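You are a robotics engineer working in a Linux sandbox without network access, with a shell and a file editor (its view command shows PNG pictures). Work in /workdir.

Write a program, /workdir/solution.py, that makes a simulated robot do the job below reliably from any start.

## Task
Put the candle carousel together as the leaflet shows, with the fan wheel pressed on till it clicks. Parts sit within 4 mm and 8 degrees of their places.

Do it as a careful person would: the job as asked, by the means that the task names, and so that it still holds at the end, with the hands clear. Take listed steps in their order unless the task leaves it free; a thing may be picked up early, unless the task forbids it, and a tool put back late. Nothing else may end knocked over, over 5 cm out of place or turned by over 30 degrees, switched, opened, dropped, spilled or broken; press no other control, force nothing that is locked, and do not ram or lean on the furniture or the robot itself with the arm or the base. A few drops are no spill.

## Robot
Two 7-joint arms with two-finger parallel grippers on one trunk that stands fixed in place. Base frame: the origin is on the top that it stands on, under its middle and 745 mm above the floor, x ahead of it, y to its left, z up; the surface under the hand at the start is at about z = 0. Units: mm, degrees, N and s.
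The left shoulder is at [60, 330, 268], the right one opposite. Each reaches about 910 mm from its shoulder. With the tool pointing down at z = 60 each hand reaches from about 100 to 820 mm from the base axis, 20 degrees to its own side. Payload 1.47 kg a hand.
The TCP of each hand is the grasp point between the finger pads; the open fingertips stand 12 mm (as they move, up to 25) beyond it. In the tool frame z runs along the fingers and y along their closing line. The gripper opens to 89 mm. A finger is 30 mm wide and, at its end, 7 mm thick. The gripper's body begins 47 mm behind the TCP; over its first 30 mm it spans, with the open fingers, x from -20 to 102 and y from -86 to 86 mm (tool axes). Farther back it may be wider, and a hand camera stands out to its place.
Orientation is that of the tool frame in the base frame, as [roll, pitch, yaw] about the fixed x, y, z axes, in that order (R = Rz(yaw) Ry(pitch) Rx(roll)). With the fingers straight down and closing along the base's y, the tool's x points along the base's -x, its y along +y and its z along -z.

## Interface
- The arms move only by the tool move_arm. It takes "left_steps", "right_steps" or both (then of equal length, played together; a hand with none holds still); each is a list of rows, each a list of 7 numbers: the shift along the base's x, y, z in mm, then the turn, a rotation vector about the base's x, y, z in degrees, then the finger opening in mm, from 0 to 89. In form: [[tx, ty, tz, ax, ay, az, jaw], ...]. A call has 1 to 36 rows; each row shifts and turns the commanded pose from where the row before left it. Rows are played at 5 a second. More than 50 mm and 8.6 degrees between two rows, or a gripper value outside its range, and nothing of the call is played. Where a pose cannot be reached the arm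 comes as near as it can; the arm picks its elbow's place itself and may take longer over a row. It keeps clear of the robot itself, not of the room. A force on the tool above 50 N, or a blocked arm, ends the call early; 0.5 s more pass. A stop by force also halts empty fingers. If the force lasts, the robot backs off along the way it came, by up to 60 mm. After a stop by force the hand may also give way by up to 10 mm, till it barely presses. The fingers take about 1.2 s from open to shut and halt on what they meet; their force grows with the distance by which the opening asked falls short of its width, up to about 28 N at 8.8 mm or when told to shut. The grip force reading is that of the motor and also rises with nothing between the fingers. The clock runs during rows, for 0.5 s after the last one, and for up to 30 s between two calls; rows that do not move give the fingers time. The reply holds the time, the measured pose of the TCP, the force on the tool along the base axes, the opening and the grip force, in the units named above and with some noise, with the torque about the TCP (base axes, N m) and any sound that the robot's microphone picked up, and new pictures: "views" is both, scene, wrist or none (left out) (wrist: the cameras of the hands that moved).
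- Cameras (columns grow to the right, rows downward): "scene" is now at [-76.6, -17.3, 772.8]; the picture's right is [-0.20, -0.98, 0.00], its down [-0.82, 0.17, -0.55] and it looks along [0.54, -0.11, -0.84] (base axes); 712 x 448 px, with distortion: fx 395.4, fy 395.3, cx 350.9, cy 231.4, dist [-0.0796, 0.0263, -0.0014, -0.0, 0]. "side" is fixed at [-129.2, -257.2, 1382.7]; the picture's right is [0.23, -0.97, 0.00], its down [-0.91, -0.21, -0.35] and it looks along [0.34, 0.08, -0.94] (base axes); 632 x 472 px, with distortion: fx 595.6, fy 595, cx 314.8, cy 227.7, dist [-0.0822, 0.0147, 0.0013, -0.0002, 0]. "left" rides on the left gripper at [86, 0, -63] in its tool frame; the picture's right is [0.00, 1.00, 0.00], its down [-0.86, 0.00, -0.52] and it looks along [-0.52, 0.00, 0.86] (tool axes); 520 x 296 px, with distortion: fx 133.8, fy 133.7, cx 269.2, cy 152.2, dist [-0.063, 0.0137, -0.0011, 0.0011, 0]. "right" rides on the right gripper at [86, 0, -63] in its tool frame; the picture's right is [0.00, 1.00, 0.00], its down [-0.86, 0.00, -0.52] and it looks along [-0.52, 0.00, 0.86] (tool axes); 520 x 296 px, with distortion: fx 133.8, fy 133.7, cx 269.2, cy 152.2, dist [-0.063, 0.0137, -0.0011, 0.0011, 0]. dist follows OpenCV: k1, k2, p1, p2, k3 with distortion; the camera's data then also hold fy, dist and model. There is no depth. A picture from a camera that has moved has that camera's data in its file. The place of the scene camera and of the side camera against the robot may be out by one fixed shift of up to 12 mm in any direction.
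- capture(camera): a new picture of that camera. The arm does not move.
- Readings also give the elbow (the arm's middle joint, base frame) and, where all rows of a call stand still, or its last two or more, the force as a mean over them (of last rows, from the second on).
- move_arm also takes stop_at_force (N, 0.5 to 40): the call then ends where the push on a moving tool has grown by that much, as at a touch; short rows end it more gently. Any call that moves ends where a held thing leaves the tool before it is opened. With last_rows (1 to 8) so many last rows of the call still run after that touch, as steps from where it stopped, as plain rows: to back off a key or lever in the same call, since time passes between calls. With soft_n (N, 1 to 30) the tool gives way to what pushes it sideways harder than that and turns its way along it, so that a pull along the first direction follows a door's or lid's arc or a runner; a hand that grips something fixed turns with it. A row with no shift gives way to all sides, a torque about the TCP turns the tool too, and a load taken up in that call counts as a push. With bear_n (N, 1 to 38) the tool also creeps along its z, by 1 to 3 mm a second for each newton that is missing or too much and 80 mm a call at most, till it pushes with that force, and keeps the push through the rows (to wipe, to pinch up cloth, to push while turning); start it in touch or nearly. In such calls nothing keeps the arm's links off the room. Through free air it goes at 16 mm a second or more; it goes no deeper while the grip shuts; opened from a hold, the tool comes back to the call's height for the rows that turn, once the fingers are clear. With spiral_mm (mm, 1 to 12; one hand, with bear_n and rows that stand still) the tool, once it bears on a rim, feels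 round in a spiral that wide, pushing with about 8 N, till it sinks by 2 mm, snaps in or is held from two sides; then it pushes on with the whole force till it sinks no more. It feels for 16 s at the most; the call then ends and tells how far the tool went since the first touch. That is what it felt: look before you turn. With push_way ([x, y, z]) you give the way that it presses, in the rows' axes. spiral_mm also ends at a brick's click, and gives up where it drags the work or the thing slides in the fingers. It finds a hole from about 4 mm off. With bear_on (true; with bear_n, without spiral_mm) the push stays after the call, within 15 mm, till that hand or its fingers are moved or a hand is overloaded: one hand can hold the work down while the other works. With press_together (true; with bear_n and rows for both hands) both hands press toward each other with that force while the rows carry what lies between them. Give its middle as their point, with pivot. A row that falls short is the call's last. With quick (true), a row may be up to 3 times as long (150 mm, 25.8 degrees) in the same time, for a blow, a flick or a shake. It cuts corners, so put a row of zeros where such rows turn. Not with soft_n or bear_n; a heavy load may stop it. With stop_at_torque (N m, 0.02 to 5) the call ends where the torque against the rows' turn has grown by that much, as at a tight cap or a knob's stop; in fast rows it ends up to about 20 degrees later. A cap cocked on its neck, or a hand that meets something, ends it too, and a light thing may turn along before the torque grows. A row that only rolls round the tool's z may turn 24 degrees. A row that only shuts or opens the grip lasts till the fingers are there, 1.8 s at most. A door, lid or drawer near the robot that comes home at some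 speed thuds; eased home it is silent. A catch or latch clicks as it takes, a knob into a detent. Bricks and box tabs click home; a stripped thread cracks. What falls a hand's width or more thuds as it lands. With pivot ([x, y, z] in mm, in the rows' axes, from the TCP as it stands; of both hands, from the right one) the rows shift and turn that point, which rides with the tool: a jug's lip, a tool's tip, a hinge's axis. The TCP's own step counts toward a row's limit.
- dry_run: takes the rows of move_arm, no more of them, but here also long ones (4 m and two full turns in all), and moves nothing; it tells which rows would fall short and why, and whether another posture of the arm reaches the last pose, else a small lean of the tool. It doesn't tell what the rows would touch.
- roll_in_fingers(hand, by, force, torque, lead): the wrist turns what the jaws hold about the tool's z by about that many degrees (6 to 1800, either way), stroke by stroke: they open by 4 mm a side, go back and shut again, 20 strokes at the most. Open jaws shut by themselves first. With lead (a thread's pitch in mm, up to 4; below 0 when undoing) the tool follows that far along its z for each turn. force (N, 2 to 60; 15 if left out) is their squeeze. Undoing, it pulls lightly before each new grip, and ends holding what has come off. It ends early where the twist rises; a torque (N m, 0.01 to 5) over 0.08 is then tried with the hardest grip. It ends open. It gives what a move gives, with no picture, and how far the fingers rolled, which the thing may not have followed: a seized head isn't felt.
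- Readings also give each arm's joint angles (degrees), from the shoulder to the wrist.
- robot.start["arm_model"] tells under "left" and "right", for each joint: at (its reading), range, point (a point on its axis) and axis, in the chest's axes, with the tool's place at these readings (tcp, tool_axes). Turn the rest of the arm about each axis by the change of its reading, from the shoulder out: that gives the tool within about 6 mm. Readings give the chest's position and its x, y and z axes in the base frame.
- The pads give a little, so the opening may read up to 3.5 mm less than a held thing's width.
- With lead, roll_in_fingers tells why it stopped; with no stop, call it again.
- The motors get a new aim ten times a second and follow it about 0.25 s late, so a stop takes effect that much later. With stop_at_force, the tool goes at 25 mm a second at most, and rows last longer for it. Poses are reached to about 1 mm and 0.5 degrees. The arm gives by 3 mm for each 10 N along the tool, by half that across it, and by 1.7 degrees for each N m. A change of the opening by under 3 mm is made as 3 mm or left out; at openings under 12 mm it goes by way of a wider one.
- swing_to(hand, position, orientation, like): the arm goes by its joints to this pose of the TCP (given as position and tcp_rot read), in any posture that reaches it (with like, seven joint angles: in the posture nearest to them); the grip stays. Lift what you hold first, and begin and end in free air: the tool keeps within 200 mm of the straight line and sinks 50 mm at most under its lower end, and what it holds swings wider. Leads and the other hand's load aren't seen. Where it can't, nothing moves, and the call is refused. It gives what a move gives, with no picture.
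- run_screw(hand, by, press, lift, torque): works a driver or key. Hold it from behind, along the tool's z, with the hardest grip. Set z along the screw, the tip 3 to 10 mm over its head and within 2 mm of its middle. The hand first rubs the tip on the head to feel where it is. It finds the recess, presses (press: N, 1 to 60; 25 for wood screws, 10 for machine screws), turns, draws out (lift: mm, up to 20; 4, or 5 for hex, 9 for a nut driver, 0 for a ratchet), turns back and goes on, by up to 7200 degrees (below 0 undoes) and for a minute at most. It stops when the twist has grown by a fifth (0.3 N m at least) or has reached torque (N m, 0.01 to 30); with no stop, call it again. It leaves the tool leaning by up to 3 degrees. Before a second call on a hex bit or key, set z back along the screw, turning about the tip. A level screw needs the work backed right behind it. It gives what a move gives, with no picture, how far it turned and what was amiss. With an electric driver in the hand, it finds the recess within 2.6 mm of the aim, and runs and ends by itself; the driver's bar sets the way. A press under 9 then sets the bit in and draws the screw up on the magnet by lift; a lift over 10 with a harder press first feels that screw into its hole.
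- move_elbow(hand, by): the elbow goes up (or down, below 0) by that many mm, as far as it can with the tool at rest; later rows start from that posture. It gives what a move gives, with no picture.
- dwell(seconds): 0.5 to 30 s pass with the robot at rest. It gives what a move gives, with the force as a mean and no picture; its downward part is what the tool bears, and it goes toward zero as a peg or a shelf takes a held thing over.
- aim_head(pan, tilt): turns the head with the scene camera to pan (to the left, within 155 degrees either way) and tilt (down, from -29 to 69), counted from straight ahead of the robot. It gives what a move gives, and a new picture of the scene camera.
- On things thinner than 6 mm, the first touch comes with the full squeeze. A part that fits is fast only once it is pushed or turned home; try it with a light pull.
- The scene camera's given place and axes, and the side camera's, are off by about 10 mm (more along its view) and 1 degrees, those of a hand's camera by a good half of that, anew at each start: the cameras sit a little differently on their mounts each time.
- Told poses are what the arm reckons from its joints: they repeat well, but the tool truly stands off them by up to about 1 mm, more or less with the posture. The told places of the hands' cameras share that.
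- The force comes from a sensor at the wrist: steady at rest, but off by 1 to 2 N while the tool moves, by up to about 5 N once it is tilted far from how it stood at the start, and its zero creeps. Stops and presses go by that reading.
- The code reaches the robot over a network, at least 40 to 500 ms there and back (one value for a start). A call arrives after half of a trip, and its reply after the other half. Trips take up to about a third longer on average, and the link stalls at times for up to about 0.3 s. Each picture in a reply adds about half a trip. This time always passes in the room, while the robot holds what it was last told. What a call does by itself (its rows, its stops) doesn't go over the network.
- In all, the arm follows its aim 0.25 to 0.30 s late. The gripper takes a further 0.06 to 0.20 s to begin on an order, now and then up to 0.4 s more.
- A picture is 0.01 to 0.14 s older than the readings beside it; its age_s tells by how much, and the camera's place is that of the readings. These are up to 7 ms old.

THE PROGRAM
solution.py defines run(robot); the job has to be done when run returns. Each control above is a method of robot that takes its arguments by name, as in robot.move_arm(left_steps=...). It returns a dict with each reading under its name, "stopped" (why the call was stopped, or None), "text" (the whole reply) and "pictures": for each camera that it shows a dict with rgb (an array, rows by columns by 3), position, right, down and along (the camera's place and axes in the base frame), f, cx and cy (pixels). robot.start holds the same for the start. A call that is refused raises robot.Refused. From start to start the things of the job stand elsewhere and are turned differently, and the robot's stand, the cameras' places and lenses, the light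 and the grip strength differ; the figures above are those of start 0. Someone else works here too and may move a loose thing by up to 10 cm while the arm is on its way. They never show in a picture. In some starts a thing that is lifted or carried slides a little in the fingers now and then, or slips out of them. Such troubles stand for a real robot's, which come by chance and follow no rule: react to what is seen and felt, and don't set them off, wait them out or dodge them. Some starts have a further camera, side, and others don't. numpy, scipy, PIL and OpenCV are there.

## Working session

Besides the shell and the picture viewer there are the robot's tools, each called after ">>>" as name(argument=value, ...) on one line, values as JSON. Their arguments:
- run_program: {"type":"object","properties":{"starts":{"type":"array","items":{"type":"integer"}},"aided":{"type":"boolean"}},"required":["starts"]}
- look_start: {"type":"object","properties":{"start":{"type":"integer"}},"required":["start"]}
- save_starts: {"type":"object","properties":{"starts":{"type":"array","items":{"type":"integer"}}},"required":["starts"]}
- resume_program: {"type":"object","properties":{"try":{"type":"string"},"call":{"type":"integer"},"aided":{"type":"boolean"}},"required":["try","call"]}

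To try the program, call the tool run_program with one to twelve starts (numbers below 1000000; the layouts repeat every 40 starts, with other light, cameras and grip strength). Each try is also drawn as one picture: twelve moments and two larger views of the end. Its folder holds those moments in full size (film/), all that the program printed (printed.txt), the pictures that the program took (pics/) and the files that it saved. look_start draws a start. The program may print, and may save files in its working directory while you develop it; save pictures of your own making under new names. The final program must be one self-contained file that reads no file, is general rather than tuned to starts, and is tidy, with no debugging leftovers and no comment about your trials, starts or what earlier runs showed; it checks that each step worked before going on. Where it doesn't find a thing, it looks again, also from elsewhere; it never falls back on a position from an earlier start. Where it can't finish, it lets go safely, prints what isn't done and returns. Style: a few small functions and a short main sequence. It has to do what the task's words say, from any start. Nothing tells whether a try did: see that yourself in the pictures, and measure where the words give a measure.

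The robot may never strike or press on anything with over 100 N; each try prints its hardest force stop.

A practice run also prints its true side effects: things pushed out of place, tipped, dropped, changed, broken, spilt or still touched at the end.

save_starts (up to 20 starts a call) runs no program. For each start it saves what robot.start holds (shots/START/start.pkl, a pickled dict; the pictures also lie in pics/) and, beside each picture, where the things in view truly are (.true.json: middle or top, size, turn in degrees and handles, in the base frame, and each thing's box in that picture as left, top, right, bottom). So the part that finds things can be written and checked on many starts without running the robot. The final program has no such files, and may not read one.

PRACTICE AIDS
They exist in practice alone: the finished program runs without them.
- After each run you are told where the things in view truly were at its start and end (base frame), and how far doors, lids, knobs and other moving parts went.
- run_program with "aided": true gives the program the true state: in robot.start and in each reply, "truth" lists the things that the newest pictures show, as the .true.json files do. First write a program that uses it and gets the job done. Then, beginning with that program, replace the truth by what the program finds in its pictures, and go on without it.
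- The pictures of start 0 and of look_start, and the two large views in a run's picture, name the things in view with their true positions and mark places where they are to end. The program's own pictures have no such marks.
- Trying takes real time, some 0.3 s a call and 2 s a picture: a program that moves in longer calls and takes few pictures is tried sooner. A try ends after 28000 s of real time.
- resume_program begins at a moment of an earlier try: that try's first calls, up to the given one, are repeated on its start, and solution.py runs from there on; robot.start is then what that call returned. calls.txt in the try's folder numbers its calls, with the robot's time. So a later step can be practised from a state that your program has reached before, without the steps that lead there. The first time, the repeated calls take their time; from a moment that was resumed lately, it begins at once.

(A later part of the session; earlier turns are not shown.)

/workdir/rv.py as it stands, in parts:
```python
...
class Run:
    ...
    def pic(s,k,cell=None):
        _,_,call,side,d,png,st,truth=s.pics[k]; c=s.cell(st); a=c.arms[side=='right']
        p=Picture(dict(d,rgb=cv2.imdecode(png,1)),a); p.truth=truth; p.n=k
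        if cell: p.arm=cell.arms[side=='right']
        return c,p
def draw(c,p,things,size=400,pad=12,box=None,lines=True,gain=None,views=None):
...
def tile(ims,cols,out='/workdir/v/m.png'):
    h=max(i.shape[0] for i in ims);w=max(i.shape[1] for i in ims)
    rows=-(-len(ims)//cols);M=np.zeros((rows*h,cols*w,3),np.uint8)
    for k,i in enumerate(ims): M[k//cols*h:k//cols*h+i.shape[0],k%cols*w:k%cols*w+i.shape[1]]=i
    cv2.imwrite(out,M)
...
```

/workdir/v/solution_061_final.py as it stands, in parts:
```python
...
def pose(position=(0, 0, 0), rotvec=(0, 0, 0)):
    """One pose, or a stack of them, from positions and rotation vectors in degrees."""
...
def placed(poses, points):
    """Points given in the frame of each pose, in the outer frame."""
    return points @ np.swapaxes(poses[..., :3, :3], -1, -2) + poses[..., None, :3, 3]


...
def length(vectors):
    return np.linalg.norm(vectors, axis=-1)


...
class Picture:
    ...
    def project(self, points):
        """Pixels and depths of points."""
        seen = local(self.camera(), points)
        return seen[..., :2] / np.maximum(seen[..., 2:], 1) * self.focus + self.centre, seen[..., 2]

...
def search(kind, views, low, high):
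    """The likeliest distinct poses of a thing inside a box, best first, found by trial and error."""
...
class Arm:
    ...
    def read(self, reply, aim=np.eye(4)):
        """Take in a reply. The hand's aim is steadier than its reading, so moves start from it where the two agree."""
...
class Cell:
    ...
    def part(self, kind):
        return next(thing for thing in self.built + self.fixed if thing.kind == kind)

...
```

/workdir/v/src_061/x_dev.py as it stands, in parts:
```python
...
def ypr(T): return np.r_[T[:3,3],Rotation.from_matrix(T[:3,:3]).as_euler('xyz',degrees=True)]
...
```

>>> run_program(starts=[315,318,355,358])

```text
start 315: the program ran to its end; ended at 1850 s after 884 calls; force stops 0; side effects: none; picture: runs/062_start315/film.png
truly, at the start (base frame, mm): carousel base middle [388.0, -70.0, 9.0], turned -91.0 degrees; red turntable middle [468.0, 128.0, 87.0], turned -91.0 degrees; wooden fir middle [226.0, 242.0, 31.0], turned -54.0 degrees; wooden snowman middle [372.0, 375.0, 11.0], turned -174.0 degrees; wooden bell middle [543.0, 315.0, 25.0], turned -122.0 degrees; turned post middle [500.0, 223.0, 71.0], turned -91.0 degrees; red candle middle [366.0, 105.0, 41.0], turned -91.0 degrees; turned post middle [471.0, 278.0, 71.0], turned -91.0 degrees; red candle middle [367.0, 165.0, 41.0], turned -91.0 degrees; turned post middle [435.0, 224.0, 71.0], turned -91.0 degrees; red candle middle [368.0, 225.0, 41.0], turned -91.0 degrees; green crown piece middle [347.0, -253.0, 31.0], turned -30.0 degrees; fan vane middle [205.0, -368.0, 9.0], turned -98.0 degrees; fan vane middle [344.0, -402.0, 29.0], turned 90.0 degrees; fan vane middle [383.0, -501.0, 9.0], turned -179.0 degrees; fan vane middle [592.0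, -376.0, 9.0], turned 52.0 degrees
truly, at the end (base frame, mm): carousel base middle [388.0, -70.0, 9.0], turned -91.0 degrees; red turntable middle [388.0, -70.0, 84.0], turned -84.0 degrees; wooden fir middle [406.0, -95.0, 56.0], turned -55.0 degrees; wooden snowman middle [401.0, -42.0, 53.0], turned 21.0 degrees; wooden bell middle [357.0, -73.0, 49.0], turned 39.0 degrees; turned post middle [356.0, -125.0, 68.0], turned -136.0 degrees; red candle middle [429.0, -142.0, 41.0], turned -92.0 degrees; turned post middle [357.0, -14.0, 68.0], turned -22.0 degrees; red candle middle [431.0, 2.0, 41.0], turned -101.0 degrees; turned post middle [452.0, -71.0, 68.0], turned -142.0 degrees; red candle middle [305.0, -69.0, 41.0], turned 136.0 degrees; green crown piece middle [382.0, -57.0, 123.0], turned 29.0 degrees; fan vane middle [330.0, -35.0, 181.0], turned 149.0 degrees; fan vane middle [329.0, -103.0, 181.0], turned -151.0 degrees; fan vane middle [389.0, -2.0, 181.0], turned 89.0 degrees; fan vane middle [447.0, -36.0, 181.0], turned 30.0 degrees
The carousel is complete.
calls 884 pics 175 real 1082 cpu 184 built 19

start 318: the program ran to its end; ended at 1743 s after 882 calls; force stops 0; side effects: none; picture: runs/062_start318/film.png
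truly, at the start (base frame, mm): carousel base middle [363.0, -58.0, 9.0], turned -84.0 degrees; red turntable middle [470.0, 130.0, 87.0], turned -90.0 degrees; wooden fir middle [278.0, 329.0, 31.0], turned 92.0 degrees; wooden snowman middle [252.0, 106.0, 28.0], turned -159.0 degrees; wooden bell middle [201.0, 52.0, 25.0], turned -152.0 degrees; turned post middle [500.0, 225.0, 71.0], turned -90.0 degrees; red candle middle [368.0, 105.0, 41.0], turned -90.0 degrees; turned post middle [470.0, 280.0, 71.0], turned -90.0 degrees; red candle middle [368.0, 165.0, 41.0], turned -90.0 degrees; turned post middle [435.0, 225.0, 71.0], turned -90.0 degrees; red candle middle [368.0, 225.0, 41.0], turned -90.0 degrees; green crown piece middle [347.0, -253.0, 31.0], turned -30.0 degrees; fan vane middle [300.0, -402.0, 29.0], turned 90.0 degrees; fan vane middle [457.0, -388.0, 17.0], turned -16.0 degrees; fan vane middle [193.0, -451.0, 9.0], turned -129.0 degrees; fan vane middle [368.0, -524.0, 9.0], turned -140.0 degrees
truly, at the end (base frame, mm): carousel base middle [363.0, -58.0, 9.0], turned -84.0 degrees; red turntable middle [363.0, -58.0, 84.0], turned -84.0 degrees; wooden fir middle [381.0, -83.0, 56.0], turned -26.0 degrees; wooden snowman middle [376.0, -30.0, 53.0], turned 111.0 degrees; wooden bell middle [333.0, -61.0, 49.0], turned 115.0 degrees; turned post middle [337.0, -117.0, 68.0], turned -143.0 degrees; red candle middle [412.0, -126.0, 41.0], turned -94.0 degrees; turned post middle [325.0, -6.0, 68.0], turned 8.0 degrees; red candle middle [397.0, 18.0, 41.0], turned -87.0 degrees; turned post middle [427.0, -51.0, 68.0], turned -148.0 degrees; red candle middle [280.0, -67.0, 41.0], turned 151.0 degrees; green crown piece middle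 [355.0, -47.0, 123.0], turned 36.0 degrees; fan vane middle [308.0, -97.0, 181.0], turned -145.0 degrees; fan vane middle [419.0, -19.0, 181.0], turned 35.0 degrees; fan vane middle [425.0, -86.0, 181.0], turned -24.0 degrees; fan vane middle [301.0, -30.0, 181.0], turned 156.0 degrees
Trouble: the other hand cannot take the vane
Trouble: the other hand cannot take the vane
The carousel is complete.
calls 882 pics 174 real 1069 cpu 182 built 19

start 355: the program ran to its end; ended at 2039 s after 914 calls; force stops 0; side effects: none; picture: runs/062_start355/film.png
truly, at the start (base frame, mm): carousel base middle [388.0, -70.0, 9.0], turned -91.0 degrees; red turntable middle [468.0, 128.0, 87.0], turned -91.0 degrees; wooden fir middle [226.0, 242.0, 31.0], turned -54.0 degrees; wooden snowman middle [372.0, 375.0, 11.0], turned -174.0 degrees; wooden bell middle [543.0, 315.0, 25.0], turned -122.0 degrees; turned post middle [500.0, 223.0, 71.0], turned -91.0 degrees; red candle middle [366.0, 105.0, 41.0], turned -91.0 degrees; turned post middle [471.0, 278.0, 71.0], turned -91.0 degrees; red candle middle [367.0, 165.0, 41.0], turned -91.0 degrees; turned post middle [435.0, 224.0, 71.0], turned -91.0 degrees; red candle middle [368.0, 225.0, 41.0], turned -91.0 degrees; green crown piece middle [347.0, -253.0, 31.0], turned -30.0 degrees; fan vane middle [205.0, -368.0, 9.0], turned -98.0 degrees; fan vane middle [344.0, -402.0, 29.0], turned 90.0 degrees; fan vane middle [383.0, -501.0, 9.0], turned -179.0 degrees; fan vane middle [592.0, -376.0, 9.0], turned 52.0 degrees
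truly, at the end (base frame, mm): carousel base middle [388.0, -70.0, 9.0], turned -91.0 degrees; red turntable middle [389.0, -70.0, 84.0], turned -89.0 degrees; wooden fir middle [405.0, -96.0, 56.0], turned -80.0 degrees; wooden snowman middle [404.0, -43.0, 53.0], turned 15.0 degrees; wooden bell middle [358.0, -70.0, 49.0], turned 38.0 degrees; turned post middle [356.0, -125.0, 68.0], turned -146.0 degrees; red candle middle [430.0, 2.0, 41.0], turned -101.0 degrees; turned post middle [357.0, -14.0, 68.0], turned -23.0 degrees; red candle middle [429.0, -142.0, 41.0], turned -93.0 degrees; turned post middle [453.0, -71.0, 68.0], turned -147.0 degrees; red candle middle [305.0, -69.0, 41.0], turned 142.0 degrees; green crown piece middle [382.0, -57.0, 123.0], turned 30.0 degrees; fan vane middle [447.0, -105.0, 181.0], turned -31.0 degrees; fan vane middle [330.0, -103.0, 181.0], turned -150.0 degrees; fan vane middle [330.0, -35.0, 181.0], turned 149.0 degrees; fan vane middle [390.0, -1.0, 181.0], turned 89.0 degrees
Trouble: the vane slipped out
The carousel is complete.
calls 914 pics 178 real 1142 cpu 183 built 19

start 358: the program ran to its end; ended at 1961 s after 988 calls; force stops 0; side effects: none; picture: runs/062_start358/film.png
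truly, at the start (base frame, mm): carousel base middle [363.0, -58.0, 9.0], turned -84.0 degrees; red turntable middle [470.0, 130.0, 87.0], turned -90.0 degrees; wooden fir middle [278.0, 329.0, 31.0], turned 92.0 degrees; wooden snowman middle [252.0, 106.0, 28.0], turned -159.0 degrees; wooden bell middle [201.0, 52.0, 25.0], turned -152.0 degrees; turned post middle [500.0, 225.0, 71.0], turned -90.0 degrees; red candle middle [368.0, 105.0, 41.0], turned -90.0 degrees; turned post middle [470.0, 280.0, 71.0], turned -90.0 degrees; red candle middle [368.0, 165.0, 41.0], turned -90.0 degrees; turned post middle [435.0, 225.0, 71.0], turned -90.0 degrees; red candle middle [368.0, 225.0, 41.0], turned -90.0 degrees; green crown piece middle [347.0, -253.0, 31.0], turned -30.0 degrees; fan vane middle [300.0, -402.0, 29.0], turned 90.0 degrees; fan vane middle [457.0, -388.0, 17.0], turned -16.0 degrees; fan vane middle [193.0, -451.0, 9.0], turned -129.0 degrees; fan vane middle [368.0, -524.0, 9.0], turned -140.0 degrees
truly, at the end (base frame, mm): carousel base middle [363.0, -58.0, 9.0], turned -84.0 degrees; red turntable middle [363.0, -58.0, 84.0], turned -83.0 degrees; wooden fir middle [381.0, -83.0, 56.0], turned -24.0 degrees; wooden snowman middle [375.0, -30.0, 53.0], turned 24.0 degrees; wooden bell middle [333.0, -62.0, 49.0], turned 111.0 degrees; turned post middle [337.0, -116.0, 68.0], turned -140.0 degrees; red candle middle [396.0, 18.0, 41.0], turned -92.0 degrees; turned post middle [325.0, -6.0, 68.0], turned 13.0 degrees; red candle middle [411.0, -125.0, 41.0], turned -90.0 degrees; turned post middle [426.0, -51.0, 68.0], turned -157.0 degrees; red candle middle [280.0, -67.0, 41.0], turned 149.0 degrees; green crown piece middle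 [355.0, -46.0, 123.0], turned 36.0 degrees; fan vane middle [308.0, -98.0, 181.0], turned -144.0 degrees; fan vane middle [418.0, -18.0, 181.0], turned 36.0 degrees; fan vane middle [425.0, -86.0, 181.0], turned -24.0 degrees; fan vane middle [300.0, -31.0, 181.0], turned 157.0 degrees
Trouble: the fingers missed the vane: they stood at 28 mm
Trouble: the other hand cannot take the vane
Trouble: the fingers missed the vane: they stood at 27 mm
Trouble: the fingers missed the vane: they stood at 27 mm
Trouble: the fingers missed the vane: they stood at 27 mm
Trouble: the fingers missed the vane: they stood at 27 mm
Trouble: the fingers missed the vane: they stood at 27 mm
The carousel is complete.
calls 988 pics 195 real 1169 cpu 220 built 19
```

```bash
cd /workdir; grep -nE "missed|stopped|plan_pick|take |fit take|shove|push|look_closer|  -> vane" runs/062_start358/trace.txt | sed -n '/missed/,$p' | cut -c1-220 | head -120
```

```text
520: 516  638       !! take the fingers missed the vane: they stood at 28 mm
521: 516  638     shove vane[ 407.7 -386.7   11.3  -76.    -3.9  -15.5] s0.80
522: 520  642       push R vane[ 407.7 -386.7   11.3  -76.    -3.9  -15.5] s0.80 [ 477.4 -400.3   55.5  154.8   -6.2 -178.5]
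523: 523  644     !! pick_up the fingers missed the vane: they stood at 28 mm
524: 523  644   !! mount the fingers missed the vane: they stood at 28 mm
527: 523  644     look_closer vane[ 299.8 -450.    18.2   -1.6    0.2   90. ] s0.90
532: 528  648      -> vane[ 302.2 -446.4   17.6   -0.    -0.    91.4] s0.79
533: 528  648    -> vane[ 302.2 -446.4   17.6   -0.    -0.    91.4] s0.79
536: 528  649     plan_pick vane[ 302.2 -446.4   17.6   -0.    -0.    91.4] s0.79 vane -> cost 5.9 w10 tip[22.   0.  12.5] z[ 0.  0. -1.] lean 0 R
537: 528  649     take R vane[ 302.2 -446.4   17.6   -0.    -0.    91.4] s0.79 cost 5.9 w10 tip[22.   0.  12.5] z[ 0.  0. -1.] lean 0
539: 532  652       fit take [-0.4  0.5  0.  -0.  -0.  -0.5] 0.72
564: 553  672     look_closer vane[ 626.  -344.9    2.5  -75.2   -5.4 -124.9] s0.67
569: 562  679      -> vane[ 625.5 -345.1    3.7  -77.    -4.3 -124.1] s0.74
570: 562  679    -> vane[ 625.5 -345.1    3.7  -77.    -4.3 -124.1] s0.74
573: 562  684     plan_pick vane[ 625.5 -345.1    3.7  -77.    -4.3 -124.1] s0.74 vane -> cost 7.2 w14 tip[52.  5. 16.] z[ 0.  1. -0.] lean 4 R
574: 562  684     take R vane[ 625.5 -345.1    3.7  -77.    -4.3 -124.1] s0.74 cost 7.2 w14 tip[52.  5. 16.] z[ 0.  1. -0.] lean 4
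576: 567  689       fit take [-0.5  0.1  0.  -0.  -0.   0.4] 0.69
581: 574  697     take L vane[ 418.8 -289.4  247.   -40.1   12.6   -0. ] s0.74 cost 4.1 w10 tip[12.   0.  13.8] z[ 0.  0. -1.] lean 42
586: 580  702       fit take [ 0.3 -0.1  0.1 -2.6 -0.7  0.8] 0.54
599: 596  718     stopped: move_arm stopped in row 10 (left hand): the force on the tool changed by as much as was asked; the commanded pose now lies on the row's line, as far along as t
601: 599  722     stopped: move_arm stopped in row 24 (left hand): the force on the tool changed by as much as was asked; the commanded pose now lies on the row's line, as far along as t
612: 603  725     look_closer vane[ 211.9 -405.8    5.1  -80.1   -2.8 -128.3] s0.78
617: 613  730      -> vane[ 213.  -406.4    3.6  -76.3   -3.7 -128.6] s0.73
618: 613  730    -> vane[ 213.  -406.4    3.6  -76.3   -3.7 -128.6] s0.73
621: 613  736     plan_pick vane[ 213.  -406.4    3.6  -76.3   -3.7 -128.6] s0.73 vane -> cost 10.9 w14 tip[56.4  4.1 16. ] z[-0.2  1.  -0. ] lean 12 R
622: 613  736     take R vane[ 213.  -406.4    3.6  -76.3   -3.7 -128.6] s0.73 cost 10.9 w14 tip[56.4  4.1 16. ] z[-0.2  1.  -0. ] lean 12
624: 618  740       fit take [ 0.4  1.4 -0.  -0.   0.   0.4] 0.58
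629: 627  749     take L vane[377.5 146.9 165.2 -71.  -11.   -8.3] s0.73 cost 2.6 w10 tip[17.   0.  15.1] z[ 0.  0. -1.] lean 71
634: 632  754       fit take [-0.   0.4  0.4 -1.   0.4 -0.6] 0.38
647: 648  773     stopped: move_arm stopped in row 10 (left hand): the force on the tool changed by as much as was asked; the commanded pose now lies on the row's line, as far along as t
649: 651  778     stopped: move_arm stopped in row 24 (left hand): the force on the tool changed by as much as was asked; the commanded pose now lies on the row's line, as far along as t
661: 656  785     look_closer vane[ 579.9 -470.8    5.8  -82.2   -6.5  172.6] s0.78
666: 665  791      -> vane[ 580.6 -472.1    4.2  -76.2   -3.8  172.1] s0.88
667: 665  791    -> vane[ 580.6 -472.1    4.2  -76.2   -3.8  172.1] s0.88
670: 665  796     plan_pick vane[ 580.6 -472.1    4.2  -76.2   -3.8  172.1] s0.88 vane -> cost 3.9 w12 tip[26.   3.7 16. ] z[ 0.  1. -0.] lean 14 R
671: 665  796     take R vane[ 580.6 -472.1    4.2  -76.2   -3.8  172.1] s0.88 cost 3.9 w12 tip[26.   3.7 16. ] z[ 0.  1. -0.] lean 14
673: 671  800       fit take [-0.5  0.2  0.   0.  -0.   0.1] 0.62
679: 683  814     !! hand_over the other hand cannot take the vane
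680: 683  814   !! mount the other hand cannot take the vane
683: 683  814     look_closer vane[ 395.4 -483.7    5.5  -75.6   -1.3 -139.4] s0.62
688: 692  821      -> vane[ 396.  -484.1    3.4  -76.7   -3.8 -139.8] s0.83
689: 692  821    -> vane[ 396.  -484.1    3.4  -76.7   -3.8 -139.8] s0.83
692: 692  828     plan_pick vane[ 396.  -484.1    3.4  -76.7   -3.8 -139.8] s0.83 vane -> cost 9.3 w14 tip[56.   6.7 16. ] z[-0.2  1.  -0. ] lean 6 R
693: 692  829     take R vane[ 396.  -484.1    3.4  -76.7   -3.8 -139.8] s0.83 cost 9.3 w14 tip[56.   6.7 16. ] z[-0.2  1.  -0. ] lean 6
695: 697  832       fit take [ 0.6  0.4  0.  -0.   0.  -0.5] 0.68
700: 705  842     take L vane[400.1 166.9 270.2 -57.6 -16.3  -8.7] s0.83 cost 3.1 w10 tip[17.   0.  12.5] z[ 0.  0. -1.] lean 59
705: 710  848       fit take [ 0.6 -0.1  0.4 -2.  -0.5 -0.7] 0.49
718: 725  864     stopped: move_arm stopped in row 9 (left hand): the force on the tool changed by as much as was asked; the commanded pose now lies on the row's line, as far along as th
720: 728  869     stopped: move_arm stopped in row 24 (left hand): the force on the tool changed by as much as was asked; the commanded pose now lies on the row's line, as far along as t
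732: 733  875     look_closer vane[ 407.7 -378.    11.3  -76.    -3.9  -15.5] s0.80
737: 740  881      -> vane[ 407.9 -381.7   10.3  -77.9   -5.   -13.6] s0.79
738: 740  881    -> vane[ 407.9 -381.7   10.3  -77.9   -5.   -13.6] s0.79
741: 740  890     plan_pick vane[ 407.9 -381.7   10.3  -77.9   -5.   -13.6] s0.79 vane -> cost 14.2 w14 tip[57.   2.4 16. ] z[ 0.  1. -0.] lean 13 R
742: 740  890     take R vane[ 407.9 -381.7   10.3  -77.9   -5.   -13.6] s0.79 cost 14.2 w14 tip[57.   2.4 16. ] z[ 0.  1. -0.] lean 13
744: 744  894       fit take [-0.1  0.4  0.   0.   0.  -0.4] 0.60
745: 747  896       !! take the fingers missed the vane: they stood at 27 mm
746: 747  896     shove vane[ 407.9 -381.7   10.3  -77.9   -5.   -13.6] s0.79
747: 751  901       push R vane[ 407.9 -381.7   10.3  -77.9   -5.   -13.6] s0.79 [ 496.2 -394.1   60.4  163.4  -11.5 -163.2]
748: 754  903     !! pick_up the fingers missed the vane: they stood at 27 mm
749: 754  903   !! mount the fingers missed the vane: they stood at 27 mm
752: 754  903     look_closer vane[184.3 139.4  22.5 -89.8   0.2 143.4] s0.88
761: 763  914      -> vane[180.3 133.6   4.5 -76.8  -3.3 139.4] s0.76
762: 763  914    -> vane[180.3 133.6   4.5 -76.8  -3.3 139.4] s0.76
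765: 763  925     plan_pick vane[180.3 133.6   4.5 -76.8  -3.3 139.4] s0.76 vane -> cost 8.9 w2 tip[84.5 -2.6 14.5] z[0.2 0.9 0.5] lean 45 L
766: 763  925     take L vane[180.3 133.6   4.5 -76.8  -3.3 139.4] s0.76 cost 8.9 w2 tip[84.5 -2.6 14.5] z[0.2 0.9 0.5] lean 45
768: 769  932       fit take [ 0.8  1.  -0.  -0.  -0.  -0.8] 0.30
773: 776  939     take R vane[ 502.   160.3  187.9  -68.5   -8.6 -165.8] s0.76 cost 2.3 w10 tip[22.   0.  13.8] z[ 0.  0. -1.] lean 69
778: 781  945       fit take [ 0.   0.3  0.1 -0.3  0.2 -0.5] 0.47
818: 823  991     look_closer vane[ 397.9 -343.9   10.3  -77.9   -5.   -13.6] s0.79
829: 836 1003      -> vane[ 408.6 -379.5   12.4  -75.7   -3.6  -13.1] s0.83
830: 836 1003    -> vane[ 408.6 -379.5   12.4  -75.7   -3.6  -13.1] s0.83
833: 836 1009     plan_pick vane[ 408.6 -379.5   12.4  -75.7   -3.6  -13.1] s0.83 vane -> cost 12.5 w14 tip[57.   2.4 16. ] z[ 0.  1. -0.] lean 10 R
834: 836 1009     take R vane[ 408.6 -379.5   12.4  -75.7   -3.6  -13.1] s0.83 cost 12.5 w14 tip[57.   2.4 16. ] z[ 0.  1. -0.] lean 10
836: 840 1013       fit take [-0.3 -0.7 -0.  -0.  -0.   0.6] 0.63
837: 843 1015       !! take the fingers missed the vane: they stood at 27 mm
838: 843 1015     shove vane[ 408.6 -379.5   12.4  -75.7   -3.6  -13.1] s0.83
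839: 847 1019       push R vane[ 408.6 -379.5   12.4  -75.7   -3.6  -13.1] s0.83 [ 440.4 -369.5   48.8 -164.6   17.3   17.4]
840: 849 1021     !! pick_up the fingers missed the vane: they stood at 27 mm
841: 849 1021   !! mount the fingers missed the vane: they stood at 27 mm
844: 849 1021     look_closer vane[ 408.6 -379.5   12.4  -75.7   -3.6  -13.1] s0.83
849: 854 1025      -> vane[ 408.8 -380.3   11.4  -75.    -4.   -12.7] s0.79
850: 854 1025    -> vane[ 408.8 -380.3   11.4  -75.    -4.   -12.7] s0.79
853: 854 1031     plan_pick vane[ 408.8 -380.3   11.4  -75.    -4.   -12.7] s0.79 vane -> cost 12.8 w14 tip[57.   2.4 16. ] z[ 0.  1. -0.] lean 10 R
854: 854 1031     take R vane[ 408.8 -380.3   11.4  -75.    -4.   -12.7] s0.79 cost 12.8 w14 tip[57.   2.4 16. ] z[ 0.  1. -0.] lean 10
856: 858 1035       fit take [-0.4 -0.4 -0.  -0.   0.   0.5] 0.61
857: 861 1037       !! take the fingers missed the vane: they stood at 27 mm
858: 861 1037     shove vane[ 408.8 -380.3   11.4  -75.    -4.   -12.7] s0.79
859: 865 1040       push R vane[ 408.8 -380.3   11.4  -75.    -4.   -12.7] s0.79 [ 425.9 -363.9   41.4 -169.2   19.4   16.9]
860: 867 1041     !! pick_up the fingers missed the vane: they stood at 27 mm
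861: 867 1041   !! mount the fingers missed the vane: they stood at 27 mm
864: 867 1041     look_closer vane[ 408.8 -380.3   11.4  -75.    -4.   -12.7] s0.79
869: 872 1045      -> vane[ 408.3 -381.4   11.   -77.5   -4.8  -12. ] s0.86
870: 872 1045    -> vane[ 408.3 -381.4   11.   -77.5   -4.8  -12. ] s0.86
873: 872 1050     plan_pick vane[ 408.3 -381.4   11.   -77.5   -4.8  -12. ] s0.86 vane -> cost 13.2 w14 tip[57.   2.4 16. ] z[ 0.  1. -0.] lean 12 R
874: 872 1050     take R vane[ 408.3 -381.4   11.   -77.5   -4.8  -12. ] s0.86 cost 13.2 w14 tip[57.   2.4 16. ] z[ 0.  1. -0.] lean 12
876: 876 1054       fit take [ 0.4 -0.3  0.   0.   0.1  0. ] 0.61
877: 879 1056       !! take the fingers missed the vane: they stood at 27 mm
878: 879 1056     shove vane[ 408.3 -381.4   11.   -77.5   -4.8  -12. ] s0.86
879: 883 1060       push R vane[ 408.3 -381.4   11.   -77.5   -4.8  -12. ] s0.86 [ 444.1 -367.7   39.6  179.2   15.2  135. ]
880: 885 1061     !! pick_up the fingers missed the vane: they stood at 27 mm
881: 885 1061   !! mount the fingers missed the vane: they stood at 27 mm
884: 885 1061     look_closer vane[ 408.3 -381.4   11.   -77.5   -4.8  -12. ] s0.86
889: 890 1065      -> vane[ 408.5 -381.2   11.4  -77.6   -4.5  -12. ] s0.82
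890: 890 1065    -> vane[ 408.5 -381.2   11.4  -77.6   -4.5  -12. ] s0.82
893: 890 1070     plan_pick vane[ 408.5 -381.2   11.4  -77.6   -4.5  -12. ] s0.82 vane -> cost 13.0 w14 tip[57.   2.4 16. ] z[ 0.  1. -0.] lean 12 R
894: 890 1070     take R vane[ 408.5 -381.2   11.4  -77.6   -4.5  -12. ] s0.82 cost 13.0 w14 tip[57.   2.4 16. ] z[ 0.  1. -0.] lean 12
896: 894 1074       fit take [ 0.2 -0.4  0.   0.   0.  -0. ] 0.61
897: 897 1076       !! take the fingers missed the vane: they stood at 27 mm
898: 897 1076     shove vane[ 408.5 -381.2   11.4  -77.6   -4.5  -12. ] s0.82
899: 901 1080       push R vane[ 408.5 -381.2   11.4  -77.6   -4.5  -12. ] s0.82 [ 472.8 -425.7   56.2 -174.4    6.4  135.4]
900: 904 1082     !! pick_up the fingers missed the vane: they stood at 27 mm
901: 904 1082   !! mount the fingers missed the vane: they stood at 27 mm
904: 904 1082     look_closer vane[ 436.5 -353.    11.4  -77.6   -4.5  -12. ] s0.82
911: 909 1086      -> vane[ 436.7 -300.4   24.5  126.6   -0.9  -26.8] s0.81
912: 909 1086    -> vane[ 436.7 -300.4   24.5  126.6   -0.9  -26.8] s0.81
915: 909 1090     plan_pick vane[ 436.7 -300.4   24.5  126.6   -0.9  -26.8] s0.81 vane -> cost 15.3 w14 tip[57. -1. 16.] z[ 0. -1. -0.] lean 13 R
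916: 909 1090     take R vane[ 436.7 -300.4   24.5  126.6   -0.9  -26.8] s0.81 cost 15.3 w14 tip[57. -1. 16.] z[ 0. -1. -0.] lean 13
918: 913 1093       fit take [ 0.4  0.   0.   0.   0.1 -0.5] 0.68
923: 921 1101     take L vane[ 491.1 -340.5  250.5   44.3   -8.3 -174.4] s0.81 cost 4.5 w10 tip[17.  -0.  12.5] z[ 0. -0. -1.] lean 45
928: 926 1106       fit take [-0.  -0.2 -0.3  4.6 -0.   0.7] 0.57
```

```bash
cd /workdir; for s in 315 355; do echo == $s; grep -n -A28 "clear_ground" runs/062_start$s/trace.txt | head -45| cut -c1-200; done
```

```text
== 315
529: 521  664 clear_ground 
530- 521  664   locate finial
531- 521  664     look_closer finial[371.8  73.8   7.1  86.8  37.6 -10.3] s0.61
532- 527  668       picture 112 L [ 421.1   80.3   65.3 -180.   -10.1 -151.4] 
533- 531  671       picture 113 L [446.4  63.2 174.5 179.9  29.9   8.3] 
534- 531  671       levelled finial[371.6  72.8   6.6  84.8  40.7 -12.3] s0.66 -> finial[371.6  72.8   6.6  84.8  40.7 -12.3] s0.66
535- 531  671       recognise finial [371.8  73.8   7.1  86.8  37.6 -10.3] -> finial[371.6  72.8   6.6  84.8  40.7 -12.3] s0.66
536- 531  672       find finial vane[ 482.6 -525.4    4.2  -26.7   -8.6   66.9] s0.74 vane[ 430.9 -486.8    5.8  -79.1   -3.9 -179.2] s0.55 vane[ 548.3 -471.9    5.5  -78.    -3.4  -26. ] s0.76 -> fin
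537- 531  672       levelled finial[371.4  72.9   6.9  79.8 -70.5   1.1] s0.64 -> finial[371.4  72.9   6.9  79.8 -70.5   1.1] s0.64
538- 531  672      -> finial[371.6  72.8   6.6  84.8  40.7 -12.3] s0.66
539- 531  672    -> finial[371.6  72.8   6.6  84.8  40.7 -12.3] s0.66
540- 531  672   pick_up finial[371.6  72.8   6.6  84.8  40.7 -12.3] s0.66 finial
541- 531  678     plan_pick finial[371.6  72.8   6.6  84.8  40.7 -12.3] s0.66 finial -> cost 4.3 w16 tip[-3.6  0.  21.8] z[-1.   0.   0.2] lean 14 R
542- 533  681     take R finial[371.6  72.8   6.6  84.8  40.7 -12.3] s0.66 cost 4.3 w16 tip[-3.6  0.  21.8] z[-1.   0.   0.2] lean 14
543- 538  684       picture 114 R [ 370.9   67.4   71.6 -179.9   13.9   81.1] 
544- 538  684       fit take [-0.5 -0.3  0.   0.  -0.  -0.4] 0.37
545- 541  686       hold R w17.1 [  -0.4   -0.4    0.1 -128.8    0.8   22.8] 
546- 543  688     load finial 0.80 [0.2 0.  0.8]
547- 543  688   put_down R
548- 549  694 mount vane
549- 549  694   locate vane
550- 549  694     look_closer vane[ 344.8 -449.7   17.9   -2.7    0.    90.1] s0.92
551- 554  697       picture 115 R [ 362.9 -407.   138.4  179.7   30.   -12.6] 
552- 556  699       picture 116 R [ 346.4 -384.8  138.  -180.    30.    87.6] 
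553- 556  699       levelled vane[ 344.8 -449.9   16.6   -2.8   -0.5   90. ] s0.91 -> vane[ 344.3 -450.    17.2   -0.    -0.    90.1] s0.89
554- 556  699       recognise vane [ 344.8 -449.7   17.9   -2.7    0.    90.1] -> vane[ 344.3 -450.    17.2   -0.    -0.    90.1] s0.89
555- 556  699      -> vane[ 344.3 -450.    17.2   -0.    -0.    90.1] s0.89
556- 556  699    -> vane[ 344.3 -450.    17.2   -0.    -0.    90.1] s0.89
557- 556  699   is_seated vane[ 344.3 -450.    17.2   -0.    -0.    90.1] s0.89 -> False
--
876: 882 1081 clear_ground 
877: 884 1082 cpu {'travel': 17, 'examine': 22, 'find_furniture': 9, 'calibrate': 3, 'find': 32, 'find_parts': 29, 'survey': 43, 'close_ups': 13, 'levelled': 1, 'recognise': 7, 'look_closer': 19, 'loc
== 355
513: 527  672 clear_ground 
514- 527  672   locate finial
515- 527  672     look_closer finial[372.1  72.6   3.3  76.4  -7.9  -5.7] s0.68
516- 532  676       picture 110 L [ 363.7   42.6   91.3 -179.9   29.8   57.9] 
517- 537  679       picture 111 L [ 294.3   27.3  175.3 -179.8   30.  -162. ] 
518- 537  679       levelled finial[371.3  72.2   6.2  86.1  -9.6  -6.4] s0.66 -> finial[371.3  72.2   6.2  86.1  -9.6  -6.4] s0.66
519- 537  679       recognise finial [372.1  72.6   3.3  76.4  -7.9  -5.7] -> finial[371.3  72.2   6.2  86.1  -9.6  -6.4] s0.66
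520- 537  680       find finial vane[ 481.1 -526.1    4.5  -26.7   -8.    66.2] s0.76 vane[ 429.6 -487.3    6.8  -79.2   -1.6 -178.3] s0.62 vane[ 542.7 -471.7   10.2  -79.5    0.   -25.5] s0.62 -> fin
521- 537  680       levelled finial[375.   69.   10.   96.2 -18.6 -17.7] s0.46 -> finial[375.   69.   10.   96.2 -18.6 -17.7] s0.46
522- 537  680      -> finial[371.3  72.2   6.2  86.1  -9.6  -6.4] s0.66
523- 537  680    -> finial[371.3  72.2   6.2  86.1  -9.6  -6.4] s0.66
524- 537  680   pick_up finial[371.3  72.2   6.2  86.1  -9.6  -6.4] s0.66 finial
525- 537  687     plan_pick finial[371.3  72.2   6.2  86.1  -9.6  -6.4] s0.66 finial -> cost 3.6 w16 tip[-5.4  0.  16. ] z[-1. -0. -0.] lean 4 R
526- 540  691     take R finial[371.3  72.2   6.2  86.1  -9.6  -6.4] s0.66 cost 3.6 w16 tip[-5.4  0.  16. ] z[-1. -0. -0.] lean 4
527- 545  695       picture 112 R [ 370.7   61.6   70.8 -179.9    3.7   82.9] 
528- 545  695       fit take [-0.6 -0.4  0.  -0.  -0.  -1. ] 0.46
529- 548  697       hold R w17.2 [ -0.5  -0.5   0.  -80.3   0.7   1.1] 
530- 550  698     load finial 0.10 [ 0.1 -0.3  0.1]
531- 550  698   put_down R
532- 556  706 mount vane
533- 556  706   locate vane
534- 556  706     look_closer vane[ 344.4 -450.3   18.4   -3.1    0.4   90.1] s0.91
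535- 561  710       picture 113 R [ 361.5 -403.6  139.4  179.8   29.8   -9.6] 
536- 563  712       picture 114 R [ 342.7 -382.5  139.4  179.9   30.1   90.5] 
537- 563  712       levelled vane[ 344.1 -450.3   17.1   -2.1   -0.4   90. ] s0.91 -> vane[ 343.7 -450.4   17.5   -0.    -0.    90. ] s0.89
538- 563  712       recognise vane [ 344.4 -450.3   18.4   -3.1    0.4   90.1] -> vane[ 343.7 -450.4   17.5   -0.    -0.    90. ] s0.89
539- 563  712      -> vane[ 343.7 -450.4   17.5   -0.    -0.    90. ] s0.89
540- 563  712    -> vane[ 343.7 -450.4   17.5   -0.    -0.    90. ] s0.89
541- 563  712   is_seated vane[ 343.7 -450.4   17.5   -0.    -0.    90. ] s0.89 -> False
--
890: 912 1141 clear_ground 
891: 914 1142 cpu {'travel': 18, 'examine': 21, 'find_furniture': 9, 'calibrate': 3, 'find': 29, 'find_parts': 28, 'survey': 42, 'close_ups': 13, 'levelled': 1, 'recognise': 7, 'look_closer': 19, 'loc
```

```bash
cd /workdir; sed -n 729,748p runs/062_start358/trace.txt | cut -c1-200; cat > a80.py <<'E'
from rv import *
r=Run('062_start358')
import re
L=open('runs/062_start358/trace.txt').read().split('\n')
ks=[int(re.search(r'picture (\d+)',l).group(1)) for l in L[731:746]+L[829:838] if 'picture' in l]
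print(ks)
ims=[]
for k in ks:
    c,p=r.pic(k)
    v=min([t for t in c.loose if t.kind=='vane'],key=lambda t:length(t.pose[:2,3]-(408,-380)))
    ims.append(draw(c,p,[v,c.part('tray')],size=420,box=p.project(placed(v.pose,v.shape.corners))[0],pad=25))
tile(ims,3)
print(ypr(c.part('tray').pose) if 'ypr' in globals() else c.part('tray').pose)
for x in r.calls:
    if 744<=x[1]<=748: print(x[1],x[2],{k:(v if k[-5:]!='steps' else (len(v),np.round(np.sum(v,0),1))) for k,v in x[3].items()},x[4][1][1:],x[5])
E
OMP_NUM_THREADS=1 python3 a80.py; grep -n "tray" -A8 src/p1_shapes.py | head -60
```

```text
 733  875     is_seated vane[344.3 -50.2 168.1  -0.   -0.  156.1] s0.58 -> True
 733  875 mount vane
 733  875   locate vane
 733  875     look_closer vane[ 407.7 -378.    11.3  -76.    -3.9  -15.5] s0.80
 738  879       picture 148 R [ 458.6 -363.3  130.2 -179.9   29.8   90.2] 
 740  881       picture 149 R [ 476.4 -385.   129.9 -179.8   29.8   -9.9] 
 740  881       levelled vane[ 407.9 -381.7   10.3  -77.9   -5.   -13.6] s0.79 -> vane[ 407.9 -381.7   10.3  -77.9   -5.   -13.6] s0.79
 740  881       recognise vane [ 407.7 -378.    11.3  -76.    -3.9  -15.5] -> vane[ 407.9 -381.7   10.3  -77.9   -5.   -13.6] s0.79
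 740  881      -> vane[ 407.9 -381.7   10.3  -77.9   -5.   -13.6] s0.79
 740  881    -> vane[ 407.9 -381.7   10.3  -77.9   -5.   -13.6] s0.79
 740  881   is_seated vane[ 407.9 -381.7   10.3  -77.9   -5.   -13.6] s0.79 -> False
 740  881   pick_up vane[ 407.9 -381.7   10.3  -77.9   -5.   -13.6] s0.79 vane
 740  890     plan_pick vane[ 407.9 -381.7   10.3  -77.9   -5.   -13.6] s0.79 vane -> cost 14.2 w14 tip[57.   2.4 16. ] z[ 0.  1. -0.] lean 13 R
 740  890     take R vane[ 407.9 -381.7   10.3  -77.9   -5.   -13.6] s0.79 cost 14.2 w14 tip[57.   2.4 16. ] z[ 0.  1. -0.] lean 13
 744  894       picture 150 R [ 464.1 -363.9   88.3  168.    -4.9  -13.6] 
 744  894       fit take [-0.1  0.4  0.   0.   0.  -0.4] 0.60
 747  896       !! take the fingers missed the vane: they stood at 27 mm
 747  896     shove vane[ 407.9 -381.7   10.3  -77.9   -5.   -13.6] s0.79
 751  901       push R vane[ 407.9 -381.7   10.3  -77.9   -5.   -13.6] s0.79 [ 496.2 -394.1   60.4  163.4  -11.5 -163.2]
 754  903     !! pick_up the fingers missed the vane: they stood at 27 mm
[148, 149, 150, 168]
[400.  193.8   0.   -0.    0.   -0.1]
744 move_arm {'right_steps': (2, array([ 0.,  0.,  0.,  0.,  0.,  0., 55.])), 'views': 'wrist'} ([464.1, -363.9, 88.3], [168.0, -4.9, -13.6]) None
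745 move_arm {'right_steps': (2, array([  0.8,  -4.5, -21.4,   0. ,   0. ,  -0.4,  55. ]))} ([464.5, -369.0, 67.0], [167.9, -4.9, -13.7]) None
746 move_arm {'right_steps': (10, array([  0.9,  -6. , -26.5,  -0. ,  -0. ,   0. , 275. ])), 'stop_at_force': 5} ([465.6, -373.0, 46.2], [167.9, -4.9, -14.2]) stopped in row 10 (right hand): the force on the tool changed by as much as was asked; the commanded pose now lies on the row's line, as far along as the tool got
747 move_arm {'right_steps': (5, array([ -1.5,   9.3,  42.2,   0.2,  -0.1,   0.2, 137.5]))} ([464.0, -363.6, 87.7], [168.3, -5.0, -13.7]) None
748 move_arm {'right_steps': (3, array([  0.,   0.,   0.,   0.,   0.,   0., 150.]))} ([463.8, -363.4, 88.5], [168.3, -5.0, -13.8]) None
72:    'tray': ((-.22, -.72, -.3), (.035, .22, .4)),
73-    'red': ((-.72, -1.35, -.1), (.2, .45, .4)),
74-    'green': ((.38, -.15, -.9), (.13, .22, .4)),
75-    'gold': ((.12, -1.45, -.1), (.1, .4, .45)),
76-}
77-TABLE, WHITE, WOOD, GOLD = 1, 2, 3, 7
78-NEARBY = len(COLOURS)  # Added to a colour's number: that colour within a pixel.
79:FURNITURE = 'base', 'rack', 'tray', 'leaflet'
80-
81-BASE_TOP, DISC_TOP = 18., 28.5
82-POST_RING, CANDLE_RING, FIGURE_RING, VANE_RING = 64., 83., 30.5, 20.
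83-
84-
85-def leaflet_pieces():
86-    tiles = [block('white', (0, 1), (y, y + 70), (z, z + 78)) for y in range(-210, 210, 70) for z in range(0, 312, 78)]
87-    return posed(pose((0, 0, 5.6), (0, 30.4, 0)), *tiles)
--
107:    'rack': Shape([block('tray', (-144, 125), (-14, 257), (0, 8.5)), block('tray', (-144, 125), (-14, 12), (8.5, 26.5)),
108:                   block('tray', (-144, 125), (37.5, 45), (8.5, 26.5)),
109:                   turned('tray', (8.5, 22), (26, 22), at=(-70, 184, 0))], 5.),
110:    'tray': Shape([block('tray', (-124.5, 124.5), (-110.5, 110.5), (0, 20.5))], 5.),
111-    'robot': Shape([turned('dark', (0, 70), (130, 70)), turned('dark', (130, 35), (700, 35)),
112-                    *(turned('white', (0, 65), (200, 65), at=(60, y, 0)) for y in (-330, 330))], 8.),
113-    'base': Shape([turned('wood', (3, 100), (BASE_TOP, 100)), hole(5, 0, 0, BASE_TOP),
114-                   *round_about(3, hole(5, POST_RING, 0, BASE_TOP), turned('gold', (.9, 13.3), at=(-CANDLE_RING, 0, BASE_TOP)),
115-                                hole(7.2, -CANDLE_RING, 0, BASE_TOP + 1))], 5.),
116-    'turntable': Shape([turned('wood', (0, 3), (1.5, 4.5), (15.5, 4.5)), turned('red', (15.5, 48), (DISC_TOP, 48)),
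117-                        turned('wood', (DISC_TOP, 7), (82, 7), (85, 4)), turned('wood', (85, 4), (159, 4)),
118-                        *round_about(3, hole(4.1, FIGURE_RING, 0, DISC_TOP))]),
119:    'fir': Shape([turned('wood', (0, 2.5), (1.5, 4), (8, 4)), turned('tray', (8, 6.5), (14.5, 6.5)),
120-                  turned('green', (14.5, 13), (31, 8)), turned('green', (31, 10.8), (44, 6)),
121-                  turned('green', (44, 8), (62, .8))], 2.),
122-    'snowman': Shape([turned('wood', (0, 2.5), (1.5, 4), (8, 4)),
123-                      turned('white', (8, 8.5), (12, 11), (19, 12.5), (25, 11), (30, 7)), turned('red', (30, 7.7), (33, 7.7)),
124-                      turned('white', (33, 7), (38, 9), (43, 7.5), (46, 4)), turned('dark', (46, 8.8), (47.5, 8.8)),
125-                      turned('dark', (47.5, 5.8), (56, 5.8))], 2.),
126-    'bell': Shape([turned('wood', (0, 2.5), (1.5, 4), (8, 4)), turned('gold', (8, 13), (11, 13), (16, 10)),
127-                   turned('gold', (16, 10), (26, 9), (34, 7.8), (38, 6), (41, 3.3)), turned('wood', (41, 3.3), (49, 3.3))], 2.),
--
148:    'crown': turn('x', [0]), 'tray': turn('x', [0]), 'rack': turn('x', [0]),
149-    'leaflet': pose([(x, y, 0) for x in (-30, 0, 30) for y in (-30, 0, 30)]),
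150-    'wheel': np.concatenate([turn('z', [0, 20, 40]), turn('z', [0, 20, 40]) @ turn('x', 180)]),
151-    'vane': (pose((0, 0, 3)) @ np.r_[turn('x', range(0, 360, 45)), turn('x', range(0, 360, 90)) @ turn('z', 180)]
152-             @ pose((0, 0, -3))),
153-}
154-
155-EYE = np.array([86., 0, -63])  # The hand camera's place in the tool frame.
156-
```

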